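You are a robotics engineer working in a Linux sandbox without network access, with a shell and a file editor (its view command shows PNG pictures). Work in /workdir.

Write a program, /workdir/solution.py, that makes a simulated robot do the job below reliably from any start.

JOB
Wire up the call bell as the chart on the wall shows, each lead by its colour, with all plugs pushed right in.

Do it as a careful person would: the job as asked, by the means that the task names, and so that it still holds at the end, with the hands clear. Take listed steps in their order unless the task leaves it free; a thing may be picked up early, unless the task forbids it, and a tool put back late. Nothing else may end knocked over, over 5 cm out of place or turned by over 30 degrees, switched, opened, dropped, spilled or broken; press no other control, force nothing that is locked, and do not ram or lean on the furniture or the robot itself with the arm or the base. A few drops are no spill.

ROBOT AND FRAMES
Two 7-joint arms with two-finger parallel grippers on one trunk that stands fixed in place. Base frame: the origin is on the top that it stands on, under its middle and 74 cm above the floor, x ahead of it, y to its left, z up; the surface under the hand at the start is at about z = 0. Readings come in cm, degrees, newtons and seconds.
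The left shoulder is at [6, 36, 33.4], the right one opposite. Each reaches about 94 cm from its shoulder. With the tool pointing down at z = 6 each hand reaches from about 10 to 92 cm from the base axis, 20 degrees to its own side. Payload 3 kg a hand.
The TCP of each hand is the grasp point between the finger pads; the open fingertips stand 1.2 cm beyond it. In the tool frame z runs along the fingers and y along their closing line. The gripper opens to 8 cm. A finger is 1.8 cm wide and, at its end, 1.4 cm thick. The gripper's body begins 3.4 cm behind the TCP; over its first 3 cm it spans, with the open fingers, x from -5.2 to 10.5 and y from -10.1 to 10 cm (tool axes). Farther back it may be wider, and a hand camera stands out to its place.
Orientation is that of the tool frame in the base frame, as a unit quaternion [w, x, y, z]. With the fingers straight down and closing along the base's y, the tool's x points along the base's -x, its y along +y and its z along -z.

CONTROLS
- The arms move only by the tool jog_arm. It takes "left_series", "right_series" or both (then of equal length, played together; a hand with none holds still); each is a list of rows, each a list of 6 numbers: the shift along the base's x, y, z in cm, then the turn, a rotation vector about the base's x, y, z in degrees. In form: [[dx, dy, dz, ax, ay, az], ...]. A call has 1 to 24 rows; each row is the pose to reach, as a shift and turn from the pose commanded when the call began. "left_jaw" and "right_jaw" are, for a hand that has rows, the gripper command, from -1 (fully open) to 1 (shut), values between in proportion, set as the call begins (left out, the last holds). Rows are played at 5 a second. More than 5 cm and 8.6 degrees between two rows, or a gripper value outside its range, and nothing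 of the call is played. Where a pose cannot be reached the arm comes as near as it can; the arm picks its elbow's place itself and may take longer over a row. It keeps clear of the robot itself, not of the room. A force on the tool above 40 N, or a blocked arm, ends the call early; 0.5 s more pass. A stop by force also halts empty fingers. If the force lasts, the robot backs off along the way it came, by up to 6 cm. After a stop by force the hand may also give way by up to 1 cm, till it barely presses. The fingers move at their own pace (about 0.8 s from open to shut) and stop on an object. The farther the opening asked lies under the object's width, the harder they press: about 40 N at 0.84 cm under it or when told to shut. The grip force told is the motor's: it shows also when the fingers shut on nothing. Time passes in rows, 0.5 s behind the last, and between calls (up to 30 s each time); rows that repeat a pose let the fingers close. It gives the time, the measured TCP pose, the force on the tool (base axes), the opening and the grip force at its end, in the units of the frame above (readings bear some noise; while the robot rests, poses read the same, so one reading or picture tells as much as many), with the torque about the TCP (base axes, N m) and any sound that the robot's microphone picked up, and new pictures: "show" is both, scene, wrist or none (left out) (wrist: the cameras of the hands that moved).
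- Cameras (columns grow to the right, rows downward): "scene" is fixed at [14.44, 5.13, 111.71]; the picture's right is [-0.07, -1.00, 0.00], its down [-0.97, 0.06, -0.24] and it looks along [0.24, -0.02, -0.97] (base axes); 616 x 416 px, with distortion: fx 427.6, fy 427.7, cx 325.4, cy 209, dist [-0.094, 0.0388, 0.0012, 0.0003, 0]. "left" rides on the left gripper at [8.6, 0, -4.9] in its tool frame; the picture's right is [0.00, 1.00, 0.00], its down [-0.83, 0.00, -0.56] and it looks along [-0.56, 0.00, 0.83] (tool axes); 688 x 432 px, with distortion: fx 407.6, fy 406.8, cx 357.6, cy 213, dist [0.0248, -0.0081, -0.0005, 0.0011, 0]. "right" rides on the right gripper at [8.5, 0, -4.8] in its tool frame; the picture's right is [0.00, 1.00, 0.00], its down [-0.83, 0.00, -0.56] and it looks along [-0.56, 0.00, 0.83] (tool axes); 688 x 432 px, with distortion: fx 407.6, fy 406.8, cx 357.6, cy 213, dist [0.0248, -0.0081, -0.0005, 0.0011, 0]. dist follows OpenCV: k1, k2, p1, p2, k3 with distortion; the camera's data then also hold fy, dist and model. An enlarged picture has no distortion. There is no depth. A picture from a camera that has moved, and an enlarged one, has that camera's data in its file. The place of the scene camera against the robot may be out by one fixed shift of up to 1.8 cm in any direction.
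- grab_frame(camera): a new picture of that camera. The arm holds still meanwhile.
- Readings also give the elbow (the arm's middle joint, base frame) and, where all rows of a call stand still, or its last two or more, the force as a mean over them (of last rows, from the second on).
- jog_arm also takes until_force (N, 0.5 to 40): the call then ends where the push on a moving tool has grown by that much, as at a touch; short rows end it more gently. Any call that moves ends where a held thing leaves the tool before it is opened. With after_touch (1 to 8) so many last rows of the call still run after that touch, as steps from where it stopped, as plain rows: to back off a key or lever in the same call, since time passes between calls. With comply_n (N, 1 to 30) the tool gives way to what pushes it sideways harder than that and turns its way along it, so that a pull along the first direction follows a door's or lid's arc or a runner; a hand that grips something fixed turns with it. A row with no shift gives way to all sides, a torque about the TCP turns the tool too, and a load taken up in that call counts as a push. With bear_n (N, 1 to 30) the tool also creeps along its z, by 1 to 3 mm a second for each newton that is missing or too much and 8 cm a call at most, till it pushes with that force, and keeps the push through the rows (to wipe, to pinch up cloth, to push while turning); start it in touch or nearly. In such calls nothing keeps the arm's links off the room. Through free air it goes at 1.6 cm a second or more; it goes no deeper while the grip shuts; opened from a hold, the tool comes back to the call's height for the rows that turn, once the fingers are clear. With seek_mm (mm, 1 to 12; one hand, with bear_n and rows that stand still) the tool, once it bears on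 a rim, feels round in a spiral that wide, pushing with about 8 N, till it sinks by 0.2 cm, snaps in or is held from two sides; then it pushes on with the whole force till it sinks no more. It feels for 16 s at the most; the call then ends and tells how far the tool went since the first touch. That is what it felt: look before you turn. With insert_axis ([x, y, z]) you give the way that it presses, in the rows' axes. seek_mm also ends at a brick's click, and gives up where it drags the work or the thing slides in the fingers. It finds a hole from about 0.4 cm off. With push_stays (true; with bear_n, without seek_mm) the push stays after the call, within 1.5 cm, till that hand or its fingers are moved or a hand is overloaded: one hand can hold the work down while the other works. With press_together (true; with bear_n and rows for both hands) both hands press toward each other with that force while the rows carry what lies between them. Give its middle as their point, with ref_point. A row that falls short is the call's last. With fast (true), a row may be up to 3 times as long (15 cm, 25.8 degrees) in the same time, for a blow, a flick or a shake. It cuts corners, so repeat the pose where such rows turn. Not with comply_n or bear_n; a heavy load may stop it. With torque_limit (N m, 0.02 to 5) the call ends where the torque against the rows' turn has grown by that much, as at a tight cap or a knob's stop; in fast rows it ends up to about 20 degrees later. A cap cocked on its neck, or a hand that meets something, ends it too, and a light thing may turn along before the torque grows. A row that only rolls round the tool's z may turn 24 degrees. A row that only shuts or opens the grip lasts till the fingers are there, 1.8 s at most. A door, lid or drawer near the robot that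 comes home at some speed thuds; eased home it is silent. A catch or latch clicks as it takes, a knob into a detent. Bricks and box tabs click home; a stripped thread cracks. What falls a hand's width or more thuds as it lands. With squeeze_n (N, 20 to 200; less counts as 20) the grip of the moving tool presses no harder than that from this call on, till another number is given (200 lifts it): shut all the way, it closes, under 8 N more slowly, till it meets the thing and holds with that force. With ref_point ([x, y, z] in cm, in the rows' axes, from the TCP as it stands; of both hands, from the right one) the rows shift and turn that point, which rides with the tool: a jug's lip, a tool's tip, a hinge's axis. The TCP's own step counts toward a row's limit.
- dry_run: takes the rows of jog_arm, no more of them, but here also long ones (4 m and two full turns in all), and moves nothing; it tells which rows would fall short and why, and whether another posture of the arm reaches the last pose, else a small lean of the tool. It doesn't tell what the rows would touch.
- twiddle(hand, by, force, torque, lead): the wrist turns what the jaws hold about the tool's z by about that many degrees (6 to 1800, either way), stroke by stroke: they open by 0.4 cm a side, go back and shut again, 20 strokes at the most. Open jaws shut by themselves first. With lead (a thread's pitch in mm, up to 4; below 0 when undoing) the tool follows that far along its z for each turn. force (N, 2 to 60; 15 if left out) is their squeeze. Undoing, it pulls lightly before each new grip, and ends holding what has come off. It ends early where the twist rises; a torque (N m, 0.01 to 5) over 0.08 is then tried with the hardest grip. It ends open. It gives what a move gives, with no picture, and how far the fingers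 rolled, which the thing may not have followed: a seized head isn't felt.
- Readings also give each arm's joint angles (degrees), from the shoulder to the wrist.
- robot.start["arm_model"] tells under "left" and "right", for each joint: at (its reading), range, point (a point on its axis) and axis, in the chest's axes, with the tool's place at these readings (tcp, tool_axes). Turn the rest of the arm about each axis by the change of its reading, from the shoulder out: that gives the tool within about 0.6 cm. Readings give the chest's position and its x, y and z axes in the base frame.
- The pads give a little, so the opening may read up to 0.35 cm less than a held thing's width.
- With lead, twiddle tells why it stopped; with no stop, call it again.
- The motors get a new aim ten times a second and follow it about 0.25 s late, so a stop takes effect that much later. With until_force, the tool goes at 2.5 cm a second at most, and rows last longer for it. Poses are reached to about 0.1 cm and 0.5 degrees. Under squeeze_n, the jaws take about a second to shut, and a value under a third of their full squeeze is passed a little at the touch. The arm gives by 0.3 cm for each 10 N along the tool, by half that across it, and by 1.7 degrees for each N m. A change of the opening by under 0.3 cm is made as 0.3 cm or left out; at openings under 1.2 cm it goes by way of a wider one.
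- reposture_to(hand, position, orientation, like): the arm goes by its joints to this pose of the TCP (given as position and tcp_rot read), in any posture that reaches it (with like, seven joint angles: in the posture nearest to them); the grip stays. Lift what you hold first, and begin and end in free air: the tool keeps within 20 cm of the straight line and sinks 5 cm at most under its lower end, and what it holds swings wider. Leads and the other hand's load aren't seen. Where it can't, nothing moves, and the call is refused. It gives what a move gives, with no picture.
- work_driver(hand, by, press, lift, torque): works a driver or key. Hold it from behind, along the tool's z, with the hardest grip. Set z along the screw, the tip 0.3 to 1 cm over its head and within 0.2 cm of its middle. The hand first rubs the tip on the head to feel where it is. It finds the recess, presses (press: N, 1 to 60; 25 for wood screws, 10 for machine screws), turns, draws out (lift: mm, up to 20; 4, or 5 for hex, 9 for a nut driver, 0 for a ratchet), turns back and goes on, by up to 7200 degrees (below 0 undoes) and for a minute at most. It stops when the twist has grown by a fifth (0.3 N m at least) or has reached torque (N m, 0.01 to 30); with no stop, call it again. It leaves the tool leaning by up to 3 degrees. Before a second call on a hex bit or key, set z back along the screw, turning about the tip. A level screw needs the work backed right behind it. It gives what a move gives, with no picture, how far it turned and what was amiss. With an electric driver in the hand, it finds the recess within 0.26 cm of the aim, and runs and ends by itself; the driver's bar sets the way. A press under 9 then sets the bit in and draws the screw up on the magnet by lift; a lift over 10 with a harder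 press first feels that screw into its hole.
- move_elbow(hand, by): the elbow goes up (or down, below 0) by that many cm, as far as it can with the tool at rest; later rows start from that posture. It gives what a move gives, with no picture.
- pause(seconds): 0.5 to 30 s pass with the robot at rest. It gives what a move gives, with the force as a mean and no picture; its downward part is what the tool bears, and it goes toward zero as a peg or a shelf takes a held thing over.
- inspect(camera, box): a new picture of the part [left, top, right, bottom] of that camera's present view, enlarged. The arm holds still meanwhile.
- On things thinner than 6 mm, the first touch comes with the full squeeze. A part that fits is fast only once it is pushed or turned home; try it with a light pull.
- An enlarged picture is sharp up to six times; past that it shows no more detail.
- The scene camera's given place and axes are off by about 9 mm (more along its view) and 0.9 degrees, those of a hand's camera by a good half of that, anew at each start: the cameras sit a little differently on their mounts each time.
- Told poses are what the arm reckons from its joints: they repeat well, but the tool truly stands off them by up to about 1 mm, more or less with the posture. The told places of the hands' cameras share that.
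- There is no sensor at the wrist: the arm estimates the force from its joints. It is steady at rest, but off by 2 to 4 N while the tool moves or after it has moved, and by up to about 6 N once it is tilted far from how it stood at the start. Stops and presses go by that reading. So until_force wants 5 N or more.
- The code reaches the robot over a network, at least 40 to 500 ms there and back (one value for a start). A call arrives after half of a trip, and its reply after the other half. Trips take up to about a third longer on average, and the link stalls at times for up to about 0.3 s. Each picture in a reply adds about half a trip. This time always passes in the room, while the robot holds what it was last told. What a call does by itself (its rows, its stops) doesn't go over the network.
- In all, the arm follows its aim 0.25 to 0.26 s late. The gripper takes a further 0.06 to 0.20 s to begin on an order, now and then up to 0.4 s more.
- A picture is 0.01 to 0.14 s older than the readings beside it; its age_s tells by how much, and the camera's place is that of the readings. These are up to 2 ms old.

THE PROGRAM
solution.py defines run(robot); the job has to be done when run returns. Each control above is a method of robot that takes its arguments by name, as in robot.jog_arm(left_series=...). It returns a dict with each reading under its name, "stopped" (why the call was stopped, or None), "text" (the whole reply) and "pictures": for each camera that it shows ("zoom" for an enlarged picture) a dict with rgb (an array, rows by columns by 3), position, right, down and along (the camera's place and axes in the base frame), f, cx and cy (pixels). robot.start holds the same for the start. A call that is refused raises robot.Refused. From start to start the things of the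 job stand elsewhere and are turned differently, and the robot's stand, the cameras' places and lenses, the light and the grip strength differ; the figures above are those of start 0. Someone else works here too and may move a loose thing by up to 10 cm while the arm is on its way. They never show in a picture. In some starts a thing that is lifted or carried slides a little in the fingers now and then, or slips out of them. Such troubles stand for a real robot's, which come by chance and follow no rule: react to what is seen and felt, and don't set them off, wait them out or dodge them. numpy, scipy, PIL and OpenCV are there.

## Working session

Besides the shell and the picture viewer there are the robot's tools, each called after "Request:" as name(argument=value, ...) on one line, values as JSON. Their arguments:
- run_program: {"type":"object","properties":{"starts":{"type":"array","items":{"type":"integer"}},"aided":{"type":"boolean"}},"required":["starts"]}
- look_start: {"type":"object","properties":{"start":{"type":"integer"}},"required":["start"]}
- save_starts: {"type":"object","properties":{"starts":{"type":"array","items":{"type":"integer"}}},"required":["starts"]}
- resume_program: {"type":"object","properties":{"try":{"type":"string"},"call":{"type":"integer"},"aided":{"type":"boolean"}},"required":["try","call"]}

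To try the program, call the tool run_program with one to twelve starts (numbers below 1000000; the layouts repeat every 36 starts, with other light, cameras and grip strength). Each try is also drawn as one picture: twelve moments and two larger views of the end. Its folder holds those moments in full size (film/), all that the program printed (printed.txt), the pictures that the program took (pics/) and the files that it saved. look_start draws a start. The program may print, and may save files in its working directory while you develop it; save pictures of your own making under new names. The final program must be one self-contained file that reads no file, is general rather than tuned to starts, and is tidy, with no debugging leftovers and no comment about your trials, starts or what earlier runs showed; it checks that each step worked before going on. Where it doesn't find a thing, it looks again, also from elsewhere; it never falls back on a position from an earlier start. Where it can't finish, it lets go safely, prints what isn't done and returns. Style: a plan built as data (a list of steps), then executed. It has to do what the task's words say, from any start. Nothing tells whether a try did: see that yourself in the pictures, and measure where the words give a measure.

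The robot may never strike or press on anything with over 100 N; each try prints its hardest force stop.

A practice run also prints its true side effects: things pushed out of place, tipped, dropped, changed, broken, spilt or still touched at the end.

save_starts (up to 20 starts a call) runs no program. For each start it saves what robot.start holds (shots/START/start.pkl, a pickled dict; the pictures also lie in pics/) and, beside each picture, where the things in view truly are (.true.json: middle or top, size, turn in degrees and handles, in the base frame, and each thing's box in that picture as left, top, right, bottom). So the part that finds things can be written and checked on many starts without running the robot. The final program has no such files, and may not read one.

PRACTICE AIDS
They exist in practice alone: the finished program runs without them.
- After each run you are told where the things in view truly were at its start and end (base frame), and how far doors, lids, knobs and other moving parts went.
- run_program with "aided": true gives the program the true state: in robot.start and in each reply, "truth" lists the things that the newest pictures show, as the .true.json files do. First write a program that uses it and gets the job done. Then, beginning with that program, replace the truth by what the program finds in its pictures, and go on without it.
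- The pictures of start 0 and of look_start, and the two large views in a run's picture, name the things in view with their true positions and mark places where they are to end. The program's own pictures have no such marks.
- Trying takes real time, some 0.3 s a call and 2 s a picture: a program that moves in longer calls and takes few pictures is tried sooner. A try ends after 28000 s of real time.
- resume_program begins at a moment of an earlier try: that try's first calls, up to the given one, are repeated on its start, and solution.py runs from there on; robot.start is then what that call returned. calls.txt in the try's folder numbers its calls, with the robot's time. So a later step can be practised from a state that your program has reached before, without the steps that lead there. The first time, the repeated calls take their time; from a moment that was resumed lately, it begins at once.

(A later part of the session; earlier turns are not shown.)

Request:
run_program(starts=[1000,1001,1002,1003,1004,1005,1006,1007,1008,1009,1010,1011])

```text
start 1000: the program ran to its end; ended at 2725 s after 822 calls; force stops 0; side effects: none; picture: runs/029_start1000/film.png
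truly, at the start (base frame, cm): black lead middle [19.6, 21.6, 0.7]; black plug middle [31.3, 24.7, 1.3], turned -91.0 degrees; black plug middle [31.1, 17.9, 1.3], turned -91.0 degrees; green lead middle [19.1, 12.9, 0.7]; green plug middle [32.1, 12.5, 1.3], turned -107.0 degrees; green plug middle [30.1, 6.0, 1.3], turned -107.0 degrees; red lead middle [31.8, 3.7, 0.9]; red plug middle [44.8, 2.7, 1.3], turned -109.0 degrees; red plug middle [42.6, -3.7, 1.3], turned -109.0 degrees; yellow lead middle [22.1, -14.0, 0.8]; yellow plug middle [33.9, -8.5, 1.3], turned -80.0 degrees; yellow plug middle [35.0, -15.1, 1.3], turned -80.0 degrees; blue lead middle [31.5, -15.6, 0.9]; blue plug middle [44.2, -12.7, 1.3], turned -92.0 degrees; blue plug middle [43.9, -19.5, 1.3], turned -92.0 degrees
truly, at the end (base frame, cm): black lead middle [37.7, 25.2, 2.9]; black plug middle [49.0, 30.5, 5.1], turned -90.0 degrees; black plug middle [49.0, 19.5, 5.1], turned -90.0 degrees; green lead middle [37.9, -1.6, 2.7]; green plug middle [50.0, 5.0, 5.1], turned -90.0 degrees; green plug middle [50.0, -7.5, 5.1], turned -90.0 degrees; red lead middle [39.8, -0.1, 2.9]; red plug middle [50.0, 14.0, 5.1], turned -90.0 degrees; red plug middle [50.0, -12.0, 5.1], turned -90.0 degrees; yellow lead middle [39.4, -12.0, 3.5]; yellow plug middle [50.0, 0.5, 5.1], turned -90.0 degrees; yellow plug middle [50.0, -25.5, 5.1], turned -90.0 degrees; blue lead middle [40.8, -5.6, 4.0]; blue plug middle [50.0, 9.5, 5.1], turned -90.0 degrees; blue plug middle [50.0, -21.0, 5.1], turned -90.0 degrees

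start 1001: the program ran to its end; ended at 1885 s after 668 calls; force stops 0; side effects: none; picture: runs/029_start1001/film.png
truly, at the start (base frame, cm): black lead middle [24.3, 29.3, 1.0]; black plug middle [36.4, 28.5, 1.3], turned -110.0 degrees; black plug middle [34.1, 22.2, 1.3], turned -111.0 degrees; green lead middle [31.3, 24.3, 0.9]; green plug middle [44.3, 23.6, 1.3], turned -108.0 degrees; green plug middle [42.2, 17.1, 1.3], turned -108.0 degrees; red lead middle [19.7, 9.7, 0.7]; red plug middle [31.8, 14.4, 1.3], turned -84.0 degrees; red plug middle [32.5, 7.6, 1.3], turned -84.0 degrees; yellow lead middle [18.3, -11.1, 0.6]; yellow plug middle [30.4, -3.4, 1.3], turned -62.0 degrees; yellow plug middle [29.9, -11.2, 1.3], turned -70.0 degrees; blue lead middle [28.7, -18.8, 0.9]; blue plug middle [42.4, -17.3, 1.3], turned -93.0 degrees; blue plug middle [40.1, -22.8, 1.3], turned -94.0 degrees
truly, at the end (base frame, cm): black lead middle [38.2, 29.2, 2.4]; black plug middle [49.0, 35.5, 5.1], turned -90.0 degrees; black plug middle [48.9, 24.5, 5.1], turned -91.0 degrees; green lead middle [39.3, 3.6, 2.7]; green plug middle [50.0, -2.5, 5.1], turned -90.0 degrees; green plug middle [50.0, 10.0, 5.1], turned -90.0 degrees; red lead middle [39.6, 6.4, 3.2]; red plug middle [50.0, 19.0, 5.1], turned -90.0 degrees; red plug middle [50.0, -7.0, 5.1], turned -90.0 degrees; yellow lead middle [39.5, -7.2, 3.4]; yellow plug middle [50.0, 5.5, 5.1], turned -90.0 degrees; yellow plug middle [50.0, -20.5, 5.1], turned -90.0 degrees; blue lead middle [42.2, -0.7, 3.5]; blue plug middle [50.0, -16.0, 5.1], turned -90.0 degrees; blue plug middle [50.0, 14.5, 5.1], turned -90.0 degrees
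could not wire the blue lead: the pin did not find its socket

start 1002: the program ran to its end; ended at 2318 s after 779 calls; force stops 0; side effects: none; picture: runs/029_start1002/film.png
truly, at the start (base frame, cm): black lead middle [22.8, 15.8, 0.8]; black plug middle [34.6, 18.7, 1.3], turned -93.0 degrees; black plug middle [34.3, 11.9, 1.3], turned -93.0 degrees; green lead middle [18.9, 4.2, 0.8]; green plug middle [32.1, 4.8, 1.3], turned -95.0 degrees; green plug middle [30.5, -0.9, 1.3], turned -102.0 degrees; red lead middle [31.2, 7.1, 0.9]; red plug middle [44.3, 7.7, 1.3], turned -103.0 degrees; red plug middle [42.7, 1.2, 1.3], turned -103.0 degrees; yellow lead middle [32.5, -9.2, 0.9]; yellow plug middle [44.6, -4.5, 1.3], turned -86.0 degrees; yellow plug middle [45.1, -11.3, 1.3], turned -86.0 degrees; blue lead middle [24.5, -19.1, 0.8]; blue plug middle [35.3, -11.8, 1.3], turned -71.0 degrees; blue plug middle [37.5, -18.2, 1.3], turned -71.0 degrees
truly, at the end (base frame, cm): black lead middle [37.7, 25.1, 2.9]; black plug middle [49.0, 30.5, 5.1], turned -90.0 degrees; black plug middle [49.0, 19.5, 5.1], turned -90.0 degrees; green lead middle [37.8, -1.2, 2.7]; green plug middle [50.0, 5.0, 5.1], turned -90.0 degrees; green plug middle [50.0, -7.5, 5.1], turned -90.0 degrees; red lead middle [39.4, 1.1, 3.6]; red plug middle [50.0, 14.0, 5.1], turned -90.0 degrees; red plug middle [50.0, -12.0, 5.1], turned -90.0 degrees; yellow lead middle [39.5, -12.4, 3.1]; yellow plug middle [50.0, 0.5, 5.1], turned -90.0 degrees; yellow plug middle [50.0, -25.5, 5.1], turned -90.0 degrees; blue lead middle [41.0, -5.8, 2.8]; blue plug middle [50.0, 9.5, 5.1], turned -90.0 degrees; blue plug middle [50.0, -21.0, 5.1], turned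 -90.0 degrees
could not wire the blue lead: the right arm has no room for its next move

start 1003: the program ran to its end; ended at 1462 s after 543 calls; force stops 0; side effects: none; picture: runs/029_start1003/film.png
truly, at the start (base frame, cm): black lead middle [33.4, 22.5, 0.9]; black plug middle [43.8, 28.6, 1.3], turned -76.0 degrees; black plug middle [45.4, 22.0, 1.3], turned -76.0 degrees; green lead middle [32.4, 12.2, 0.9]; green plug middle [44.6, 16.7, 1.3], turned -85.0 degrees; green plug middle [45.2, 9.9, 1.3], turned -85.0 degrees; red lead middle [26.0, 2.0, 0.8]; red plug middle [39.0, 3.3, 1.3], turned -99.0 degrees; red plug middle [37.9, -3.4, 1.3], turned -100.0 degrees; yellow lead middle [24.2, -13.4, 0.8]; yellow plug middle [36.1, -8.0, 1.3], turned -81.0 degrees; yellow plug middle [37.2, -14.7, 1.3], turned -81.0 degrees; blue lead middle [26.2, -27.6, 0.7]; blue plug middle [36.9, -20.3, 1.3], turned -70.0 degrees; blue plug middle [39.2, -26.6, 1.3], turned -70.0 degrees
truly, at the end (base frame, cm): black lead middle [37.7, 25.2, 2.9]; black plug middle [49.0, 30.5, 5.1], turned -90.0 degrees; black plug middle [49.0, 19.5, 5.1], turned -91.0 degrees; green lead middle [37.8, -1.2, 2.8]; green plug middle [50.0, 5.0, 5.1], turned -90.0 degrees; green plug middle [50.0, -7.5, 5.1], turned -90.0 degrees; red lead middle [39.6, 1.0, 2.8]; red plug middle [50.0, 14.0, 5.1], turned -90.0 degrees; red plug middle [50.0, -12.0, 5.1], turned -90.0 degrees; yellow lead middle [39.6, -12.4, 2.8]; yellow plug middle [50.0, 0.5, 5.1], turned -90.0 degrees; yellow plug middle [50.0, -25.5, 5.1], turned -90.0 degrees; blue lead middle [41.5, -5.7, 4.3]; blue plug middle [50.0, -21.0, 5.1], turned -90.0 degrees; blue plug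 middle [50.0, 9.5, 5.1], turned -90.0 degrees

start 1004: the program ran to its end; ended at 3346 s after 1024 calls; force stops 0; side effects: none; picture: runs/029_start1004/film.png
truly, at the start (base frame, cm): black lead middle [29.7, 20.7, 0.9]; black plug middle [39.6, 27.7, 1.3], turned -71.0 degrees; black plug middle [41.8, 21.3, 1.3], turned -71.0 degrees; green lead middle [24.1, 8.1, 0.8]; green plug middle [35.8, 13.8, 1.3], turned -79.0 degrees; green plug middle [37.1, 7.1, 1.3], turned -79.0 degrees; red lead middle [29.3, -2.8, 0.9]; red plug middle [41.5, 1.7, 1.3], turned -85.0 degrees; red plug middle [42.1, -5.0, 1.3], turned -85.0 degrees; yellow lead middle [21.8, -14.4, 0.7]; yellow plug middle [33.9, -9.7, 1.3], turned -84.0 degrees; yellow plug middle [34.7, -16.4, 1.3], turned -84.0 degrees; blue lead middle [31.2, -19.3, 0.9]; blue plug middle [44.1, -15.4, 1.3], turned -112.0 degrees; blue plug middle [41.6, -21.7, 1.3], turned -112.0 degrees
truly, at the end (base frame, cm): black lead middle [37.7, 25.2, 2.9]; black plug middle [49.0, 30.5, 5.1], turned -90.0 degrees; black plug middle [49.0, 19.5, 5.1], turned -90.0 degrees; green lead middle [37.9, -0.2, 2.7]; green plug middle [50.0, 5.0, 5.1], turned -90.0 degrees; green plug middle [50.0, -7.5, 5.1], turned -90.0 degrees; red lead middle [39.7, 1.7, 2.7]; red plug middle [50.0, 14.0, 5.1], turned -90.0 degrees; red plug middle [50.0, -12.0, 5.1], turned -90.0 degrees; yellow lead middle [39.6, -12.2, 3.1]; yellow plug middle [50.0, 0.5, 5.1], turned -90.0 degrees; yellow plug middle [50.0, -25.5, 5.1], turned -90.0 degrees; blue lead middle [41.5, -6.5, 3.4]; blue plug middle [50.0, 9.5, 5.1], turned -90.0 degrees; blue plug middle [50.0, -21.0, 5.1], turned -90.0 degrees
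could not wire the yellow lead: a yellow plug lies where it cannot be taken
could not wire the yellow lead: a yellow plug lies where it cannot be taken

start 1005: the program ran to its end; ended at 1289 s after 482 calls; force stops 0; side effects: none; picture: runs/029_start1005/film.png
truly, at the start (base frame, cm): black lead middle [26.4, 27.1, 0.9]; black plug middle [38.4, 26.5, 1.3], turned -109.0 degrees; black plug middle [36.2, 20.1, 1.3], turned -109.0 degrees; green lead middle [31.0, 13.4, 0.9]; green plug middle [43.8, 16.0, 1.3], turned -94.0 degrees; green plug middle [43.3, 9.2, 1.3], turned -94.0 degrees; red lead middle [31.3, 2.3, 0.9]; red plug middle [44.3, 3.1, 1.3], turned -102.0 degrees; red plug middle [42.9, -3.5, 1.3], turned -102.0 degrees; yellow lead middle [31.9, -10.3, 0.9]; yellow plug middle [44.9, -9.3, 1.3], turned -101.0 degrees; yellow plug middle [43.7, -16.0, 1.3], turned -101.0 degrees; blue lead middle [30.6, -23.0, 0.9]; blue plug middle [43.3, -19.8, 1.3], turned -91.0 degrees; blue plug middle [43.1, -26.6, 1.3], turned -91.0 degrees
truly, at the end (base frame, cm): black lead middle [37.7, 25.3, 2.9]; black plug middle [49.0, 30.5, 5.1], turned -91.0 degrees; black plug middle [49.0, 19.5, 5.1], turned -90.0 degrees; green lead middle [39.1, -1.3, 3.2]; green plug middle [50.0, -7.5, 5.1], turned -90.0 degrees; green plug middle [50.0, 5.0, 5.1], turned -90.0 degrees; red lead middle [39.7, 1.1, 2.7]; red plug middle [50.0, 14.0, 5.1], turned -90.0 degrees; red plug middle [50.0, -12.0, 5.1], turned -90.0 degrees; yellow lead middle [39.7, -12.1, 2.9]; yellow plug middle [50.0, 0.5, 5.1], turned -90.0 degrees; yellow plug middle [50.0, -25.5, 5.1], turned -90.0 degrees; blue lead middle [42.1, -5.8, 3.3];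 blue plug middle [50.0, -21.0, 5.1], turned -90.0 degrees; blue plug middle [50.0, 9.5, 5.1], turned -90.0 degrees

start 1006: the program ran to its end; ended at 1410 s after 513 calls; force stops 0; side effects: none; picture: runs/029_start1006/film.png
truly, at the start (base frame, cm): black lead middle [34.4, 24.9, 0.9]; black plug middle [46.5, 24.7, 1.3], turned -107.0 degrees; black plug middle [44.5, 18.2, 1.3], turned -107.0 degrees; green lead middle [30.0, 9.0, 0.9]; green plug middle [42.4, 13.3, 1.3], turned -86.0 degrees; green plug middle [42.8, 6.5, 1.3], turned -86.0 degrees; red lead middle [28.3, -2.1, 0.9]; red plug middle [40.8, 1.4, 1.3], turned -88.0 degrees; red plug middle [41.0, -5.3, 1.3], turned -89.0 degrees; yellow lead middle [28.2, -10.9, 0.9]; yellow plug middle [41.1, -8.8, 1.3], turned -96.0 degrees; yellow plug middle [40.2, -15.6, 1.3], turned -97.0 degrees; blue lead middle [29.8, -25.2, 0.9]; blue plug middle [42.3, -21.3, 1.3], turned -88.0 degrees; blue plug middle [42.6, -28.1, 1.3], turned -88.0 degrees
truly, at the end (base frame, cm): black lead middle [37.7, 25.2, 2.9]; black plug middle [49.0, 30.5, 5.1], turned -90.0 degrees; black plug middle [49.0, 19.5, 5.1], turned -90.0 degrees; green lead middle [37.9, -0.4, 2.8]; green plug middle [50.0, 5.0, 5.1], turned -90.0 degrees; green plug middle [50.0, -7.5, 5.1], turned -90.0 degrees; red lead middle [39.5, 0.7, 3.1]; red plug middle [50.0, 14.0, 5.1], turned -90.0 degrees; red plug middle [50.0, -12.0, 5.1], turned -91.0 degrees; yellow lead middle [40.0, -11.9, 3.6]; yellow plug middle [50.0, 0.5, 5.1], turned -90.0 degrees; yellow plug middle [50.0, -25.5, 5.1], turned -90.0 degrees; blue lead middle [40.9, -6.5, 3.9]; blue plug middle [50.0, 9.5, 5.1], turned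 -89.0 degrees; blue plug middle [50.0, -21.0, 5.1], turned -90.0 degrees

start 1007: the program ran to its end; ended at 1188 s after 440 calls; force stops 0; side effects: none; picture: runs/029_start1007/film.png
truly, at the start (base frame, cm): black lead middle [28.6, 25.5, 0.9]; black plug middle [39.8, 29.9, 1.3], turned -85.0 degrees; black plug middle [40.4, 23.2, 1.3], turned -85.0 degrees; green lead middle [21.5, 11.0, 0.7]; green plug middle [33.8, 15.3, 1.3], turned -86.0 degrees; green plug middle [34.3, 8.7, 1.3], turned -86.0 degrees; red lead middle [32.3, -1.6, 0.9]; red plug middle [44.6, 2.5, 1.3], turned -86.0 degrees; red plug middle [45.0, -4.2, 1.3], turned -86.0 degrees; yellow lead middle [24.1, -12.6, 0.8]; yellow plug middle [36.4, -9.2, 1.3], turned -87.0 degrees; yellow plug middle [36.8, -16.1, 1.3], turned -92.0 degrees; blue lead middle [30.1, -21.8, 0.9]; blue plug middle [43.1, -19.6, 1.3], turned -93.0 degrees; blue plug middle [42.2, -26.5, 1.3], turned -97.0 degrees
truly, at the end (base frame, cm): black lead middle [37.7, 25.1, 2.9]; black plug middle [49.0, 30.5, 5.1], turned -90.0 degrees; black plug middle [49.0, 19.5, 5.1], turned -90.0 degrees; green lead middle [37.9, -1.2, 2.6]; green plug middle [50.0, 5.0, 5.1], turned -90.0 degrees; green plug middle [50.0, -7.5, 5.1], turned -90.0 degrees; red lead middle [39.6, 0.9, 2.8]; red plug middle [50.0, 14.0, 5.1], turned -90.0 degrees; red plug middle [50.0, -12.0, 5.1], turned -90.0 degrees; yellow lead middle [39.5, -12.3, 3.5]; yellow plug middle [50.0, 0.5, 5.1], turned -90.0 degrees; yellow plug middle [50.0, -25.5, 5.1], turned -90.0 degrees; blue lead middle [42.0, -5.8, 3.9]; blue plug middle [50.0, -21.0, 5.1], turned -90.0 degrees; blue plug middle [50.0,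 9.5, 5.1], turned -90.0 degrees

start 1008: the program ran to its end; ended at 1800 s after 666 calls; force stops 0; side effects: none; picture: runs/029_start1008/film.png
truly, at the start (base frame, cm): black lead middle [18.3, 19.2, 0.8]; black plug middle [28.7, 25.2, 1.3], turned -76.0 degrees; black plug middle [30.4, 18.7, 1.4], turned -78.0 degrees; green lead middle [30.3, 16.3, 0.9]; green plug middle [43.2, 14.2, 1.3], turned -115.0 degrees; green plug middle [40.4, 8.0, 1.3], turned -115.0 degrees; red lead middle [32.0, -1.5, 0.9]; red plug middle [44.6, 2.0, 1.3], turned -90.0 degrees; red plug middle [44.6, -4.8, 1.3], turned -90.0 degrees; yellow lead middle [27.0, -12.1, 0.9]; yellow plug middle [39.7, -9.2, 1.3], turned -93.0 degrees; yellow plug middle [39.4, -16.0, 1.3], turned -93.0 degrees; blue lead middle [26.0, -21.6, 0.8]; blue plug middle [38.9, -19.5, 1.3], turned -96.0 degrees; blue plug middle [38.3, -26.2, 1.3], turned -96.0 degrees
truly, at the end (base frame, cm): black lead middle [37.7, 25.1, 2.9]; black plug middle [49.0, 30.5, 5.1], turned -90.0 degrees; black plug middle [49.0, 19.5, 5.1], turned -90.0 degrees; green lead middle [37.8, -0.7, 2.8]; green plug middle [50.0, 5.0, 5.1], turned -90.0 degrees; green plug middle [50.0, -7.5, 5.1], turned -90.0 degrees; red lead middle [39.6, 0.4, 3.2]; red plug middle [50.0, 14.0, 5.1], turned -90.0 degrees; red plug middle [50.0, -12.0, 5.1], turned -90.0 degrees; yellow lead middle [39.6, -12.9, 3.1]; yellow plug middle [50.0, 0.5, 5.1], turned -90.0 degrees; yellow plug middle [50.0, -25.5, 5.1], turned -90.0 degrees; blue lead middle [41.5, -5.7, 4.4]; blue plug middle [50.0, -21.0, 5.1], turned -90.0 degrees; blue plug middle [50.0, 9.5, 5.1], turned -90.0 degrees

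start 1009: the program ran to its end; ended at 1961 s after 694 calls; force stops 0; side effects: none; picture: runs/029_start1009/film.png
truly, at the start (base frame, cm): black lead middle [34.1, 23.7, 0.9]; black plug middle [45.9, 26.1, 1.3], turned -95.0 degrees; black plug middle [45.3, 19.3, 1.3], turned -95.0 degrees; green lead middle [31.2, 9.0, 0.9]; green plug middle [42.9, 14.8, 1.3], turned -79.0 degrees; green plug middle [44.2, 8.1, 1.3], turned -79.0 degrees; red lead middle [21.9, -4.4, 0.8]; red plug middle [33.3, 2.3, 1.3], turned -74.0 degrees; red plug middle [34.8, -4.4, 1.3], turned -75.0 degrees; yellow lead middle [31.8, -5.8, 0.9]; yellow plug middle [43.2, 0.4, 1.3], turned -77.0 degrees; yellow plug middle [44.8, -6.2, 1.3], turned -77.0 degrees; blue plug middle [43.9, -20.6, 1.3], turned -92.0 degrees; blue plug middle [43.7, -27.4, 1.3], turned -92.0 degrees
truly, at the end (base frame, cm): black lead middle [37.7, 25.1, 2.9]; black plug middle [49.0, 30.5, 5.1], turned -90.0 degrees; black plug middle [49.0, 19.5, 5.1], turned -90.0 degrees; green lead middle [37.8, -1.3, 2.7]; green plug middle [50.0, 5.0, 5.1], turned -90.0 degrees; green plug middle [50.0, -7.5, 5.1], turned -90.0 degrees; red lead middle [39.6, 0.9, 2.9]; red plug middle [50.0, 14.0, 5.1], turned -90.0 degrees; red plug middle [50.0, -12.0, 5.1], turned -90.0 degrees; yellow lead middle [39.7, -12.4, 2.8]; yellow plug middle [50.0, 0.5, 5.1], turned -90.0 degrees; yellow plug middle [50.0, -25.5, 5.1], turned -90.0 degrees; blue lead middle [41.3, -5.7, 4.1]; blue plug middle [50.0, -21.0, 5.1], turned -90.0 degrees; blue plug middle [50.0, 9.5, 5.1], turned -90.0 degrees

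start 1010: the program ran to its end; ended at 1505 s after 525 calls; force stops 0; side effects: none; picture: runs/029_start1010/film.png
truly, at the start (base frame, cm): black lead middle [27.4, 18.8, 0.9]; black plug middle [37.7, 25.1, 1.3], turned -75.0 degrees; black plug middle [39.5, 18.5, 1.3], turned -75.0 degrees; green lead middle [21.7, 14.3, 0.8]; green plug middle [34.8, 13.1, 1.3], turned -109.0 degrees; green plug middle [32.0, 6.4, 1.3], turned -111.0 degrees; red lead middle [31.7, 6.0, 0.9]; red plug middle [44.7, 7.3, 1.3], turned -100.0 degrees; red plug middle [43.6, 0.6, 1.3], turned -100.0 degrees; yellow lead middle [20.3, -10.0, 0.7]; yellow plug middle [32.9, -6.8, 1.3], turned -91.0 degrees; yellow plug middle [32.8, -13.5, 1.3], turned -91.0 degrees; blue lead middle [24.9, -27.2, 0.7]; blue plug middle [35.9, -20.3, 1.3], turned -72.0 degrees; blue plug middle [38.0, -26.7, 1.3], turned -72.0 degrees
truly, at the end (base frame, cm): black lead middle [39.3, 21.1, 3.6]; black plug middle [48.9, 30.4, 5.1], turned -88.0 degrees; black plug middle [48.9, 19.5, 5.2], turned -94.0 degrees; green lead middle [42.2, 5.0, 3.6]; green plug middle [50.0, 5.0, 5.1], turned -90.0 degrees; green plug middle [50.0, -7.5, 5.1], turned -91.0 degrees; red lead middle [39.7, 1.2, 2.6]; red plug middle [50.0, 14.0, 5.1], turned -90.0 degrees; red plug middle [50.0, -12.0, 5.1], turned -90.0 degrees; yellow lead middle [39.6, -12.0, 3.4]; yellow plug middle [50.0, 0.5, 5.1], turned -90.0 degrees; yellow plug middle [50.0, -25.5, 5.1], turned -90.0 degrees; blue lead middle [42.0, -5.7, 3.5]; blue plug middle [50.0, -21.0, 5.1], turned -90.0 degrees; blue plug middle [50.0, 9.5, 5.1], turned -90.0 degrees

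start 1011: the program ran to its end; ended at 1608 s after 565 calls; force stops 0; side effects: none; picture: runs/029_start1011/film.png
truly, at the start (base frame, cm): black lead middle [26.1, 27.2, 0.8]; black plug middle [37.8, 30.0, 1.3], turned -93.0 degrees; black plug middle [37.5, 23.2, 1.3], turned -93.0 degrees; green lead middle [28.6, 10.4, 0.9]; green plug middle [41.4, 13.3, 1.3], turned -92.0 degrees; green plug middle [41.1, 6.5, 1.3], turned -92.0 degrees; red lead middle [21.3, -0.7, 0.7]; red plug middle [33.8, 2.8, 1.3], turned -89.0 degrees; red plug middle [33.9, -3.9, 1.3], turned -89.0 degrees; yellow lead middle [28.7, -17.3, 0.9]; yellow plug middle [39.2, -9.2, 1.3], turned -65.0 degrees; yellow plug middle [41.5, -15.9, 1.3], turned -67.0 degrees; blue lead middle [26.4, -25.0, 0.9]; blue plug middle [38.1, -20.0, 1.3], turned -86.0 degrees; blue plug middle [39.6, -27.0, 1.3], turned -85.0 degrees
truly, at the end (base frame, cm): black lead middle [37.7, 25.2, 2.9]; black plug middle [49.0, 30.5, 5.1], turned -90.0 degrees; black plug middle [49.0, 19.5, 5.1], turned -90.0 degrees; green lead middle [37.9, -0.4, 2.6]; green plug middle [50.0, 5.0, 5.1], turned -90.0 degrees; green plug middle [50.0, -7.5, 5.1], turned -90.0 degrees; red lead middle [39.5, 0.9, 3.3]; red plug middle [50.0, 14.0, 5.1], turned -90.0 degrees; red plug middle [50.0, -12.0, 5.1], turned -90.0 degrees; yellow lead middle [39.7, -12.8, 3.8]; yellow plug middle [50.0, -25.5, 5.1], turned 90.0 degrees; yellow plug middle [50.0, 0.5, 5.1], turned 90.0 degrees; blue lead middle [42.3, -5.7, 3.9]; blue plug middle [50.0, -21.0, 5.1], turned -91.0 degrees; blue plug middle [50.0, 9.5, 5.1], turned -90.0 degrees
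```

View /workdir/runs/029_start1010/film.png

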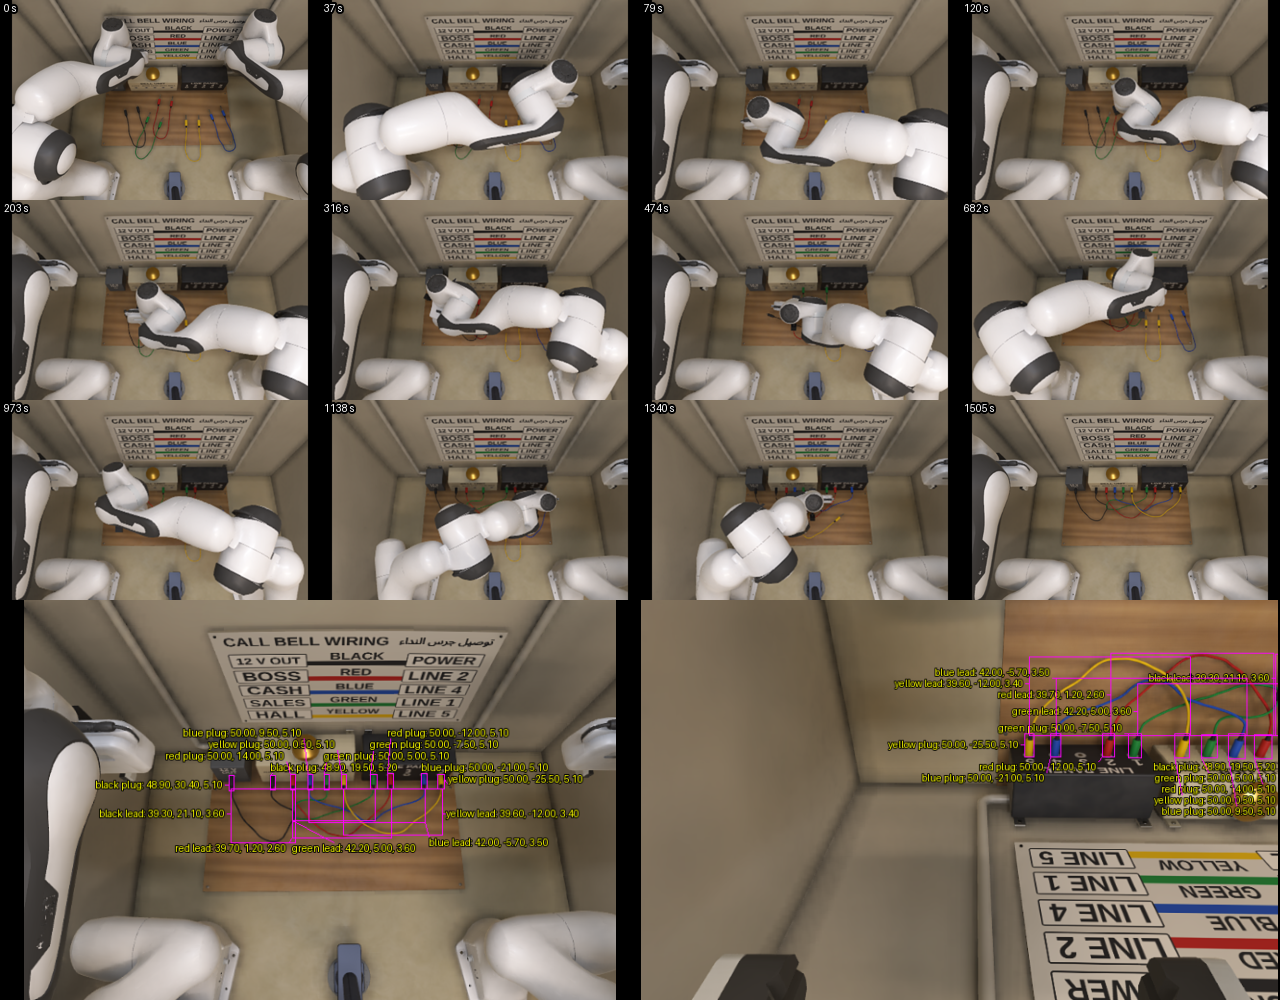

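```bash
cd /workdir; ls runs/029_start1010/film; ls runs/029_start1010/pics/*.png | tail -5; grep -il "leant\|hardest press" runs/029_*/*.txt; cat runs/029_start1004/printed.txt; cat tmp/vm.py
```

```text
00_0s.png
01_37s.png
02_79s.png
03_120s.png
04_203s.png
05_316s.png
06_474s.png
07_682s.png
08_973s.png
09_1138s.png
10_1340s.png
11_1505s.png
runs/029_start1010/pics/543_left.png
runs/029_start1010/pics/547_left.png
runs/029_start1010/pics/569_right.png
runs/029_start1010/pics/572_right.png
runs/029_start1010/pics/578_left.png
could not wire the yellow lead: a yellow plug lies where it cannot be taken
could not wire the yellow lead: a yellow plug lies where it cannot be taken
import cv2,pickle,numpy as np,sys
def load(f):
    d=pickle.load(open(f,'rb')); return cv2.imdecode(d['png'],1)[::-1,::-1,::-1].copy()
out=sys.argv[1]; cols=int(sys.argv[2]); sc=float(sys.argv[3]); ims=[]
for f in sys.argv[4:]:
    im=cv2.resize(load(f),(int(688*sc),int(432*sc)),interpolation=cv2.INTER_AREA)
    cv2.putText(im,f.split('/')[-2].split('_')[-1][5:]+' '+f.split('/')[-1][:-4],(5,int(432*sc)-6),0,0.45,(255,0,255),1)
    ims.append(im)
while len(ims)%cols: ims.append(np.zeros_like(ims[0]))
cv2.imwrite(out,np.vstack([np.hstack(ims[i:i+cols]) for i in range(0,len(ims),cols)]))
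```

```bash
cd /workdir && python3 -c "
import cv2,numpy as np
a=cv2.imread('runs/029_start1010/pics/569_right.png')[::-1,::-1]
cv2.imwrite('tmp/m.png',cv2.resize(a,None,fx=1.8,fy=1.8,interpolation=cv2.INTER_CUBIC))"
```

```text
(no output)
```

View /workdir/tmp/m.png

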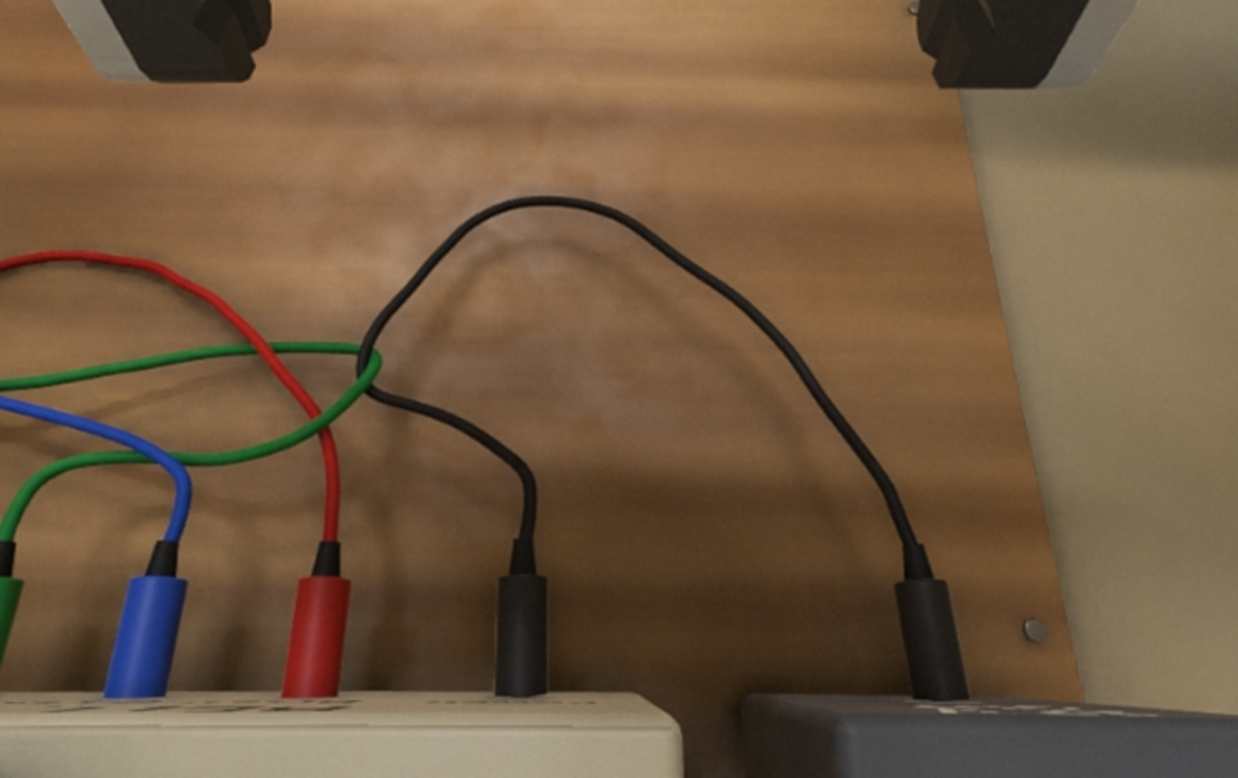

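```bash
cd /workdir && cmp solution.py runs/029_start1011/solution.py && echo "solution.py is the file that was tried" && grep -cE "open\(|pickle|truth|note\(" solution.py
```

```text
solution.py is the file that was tried
0
```

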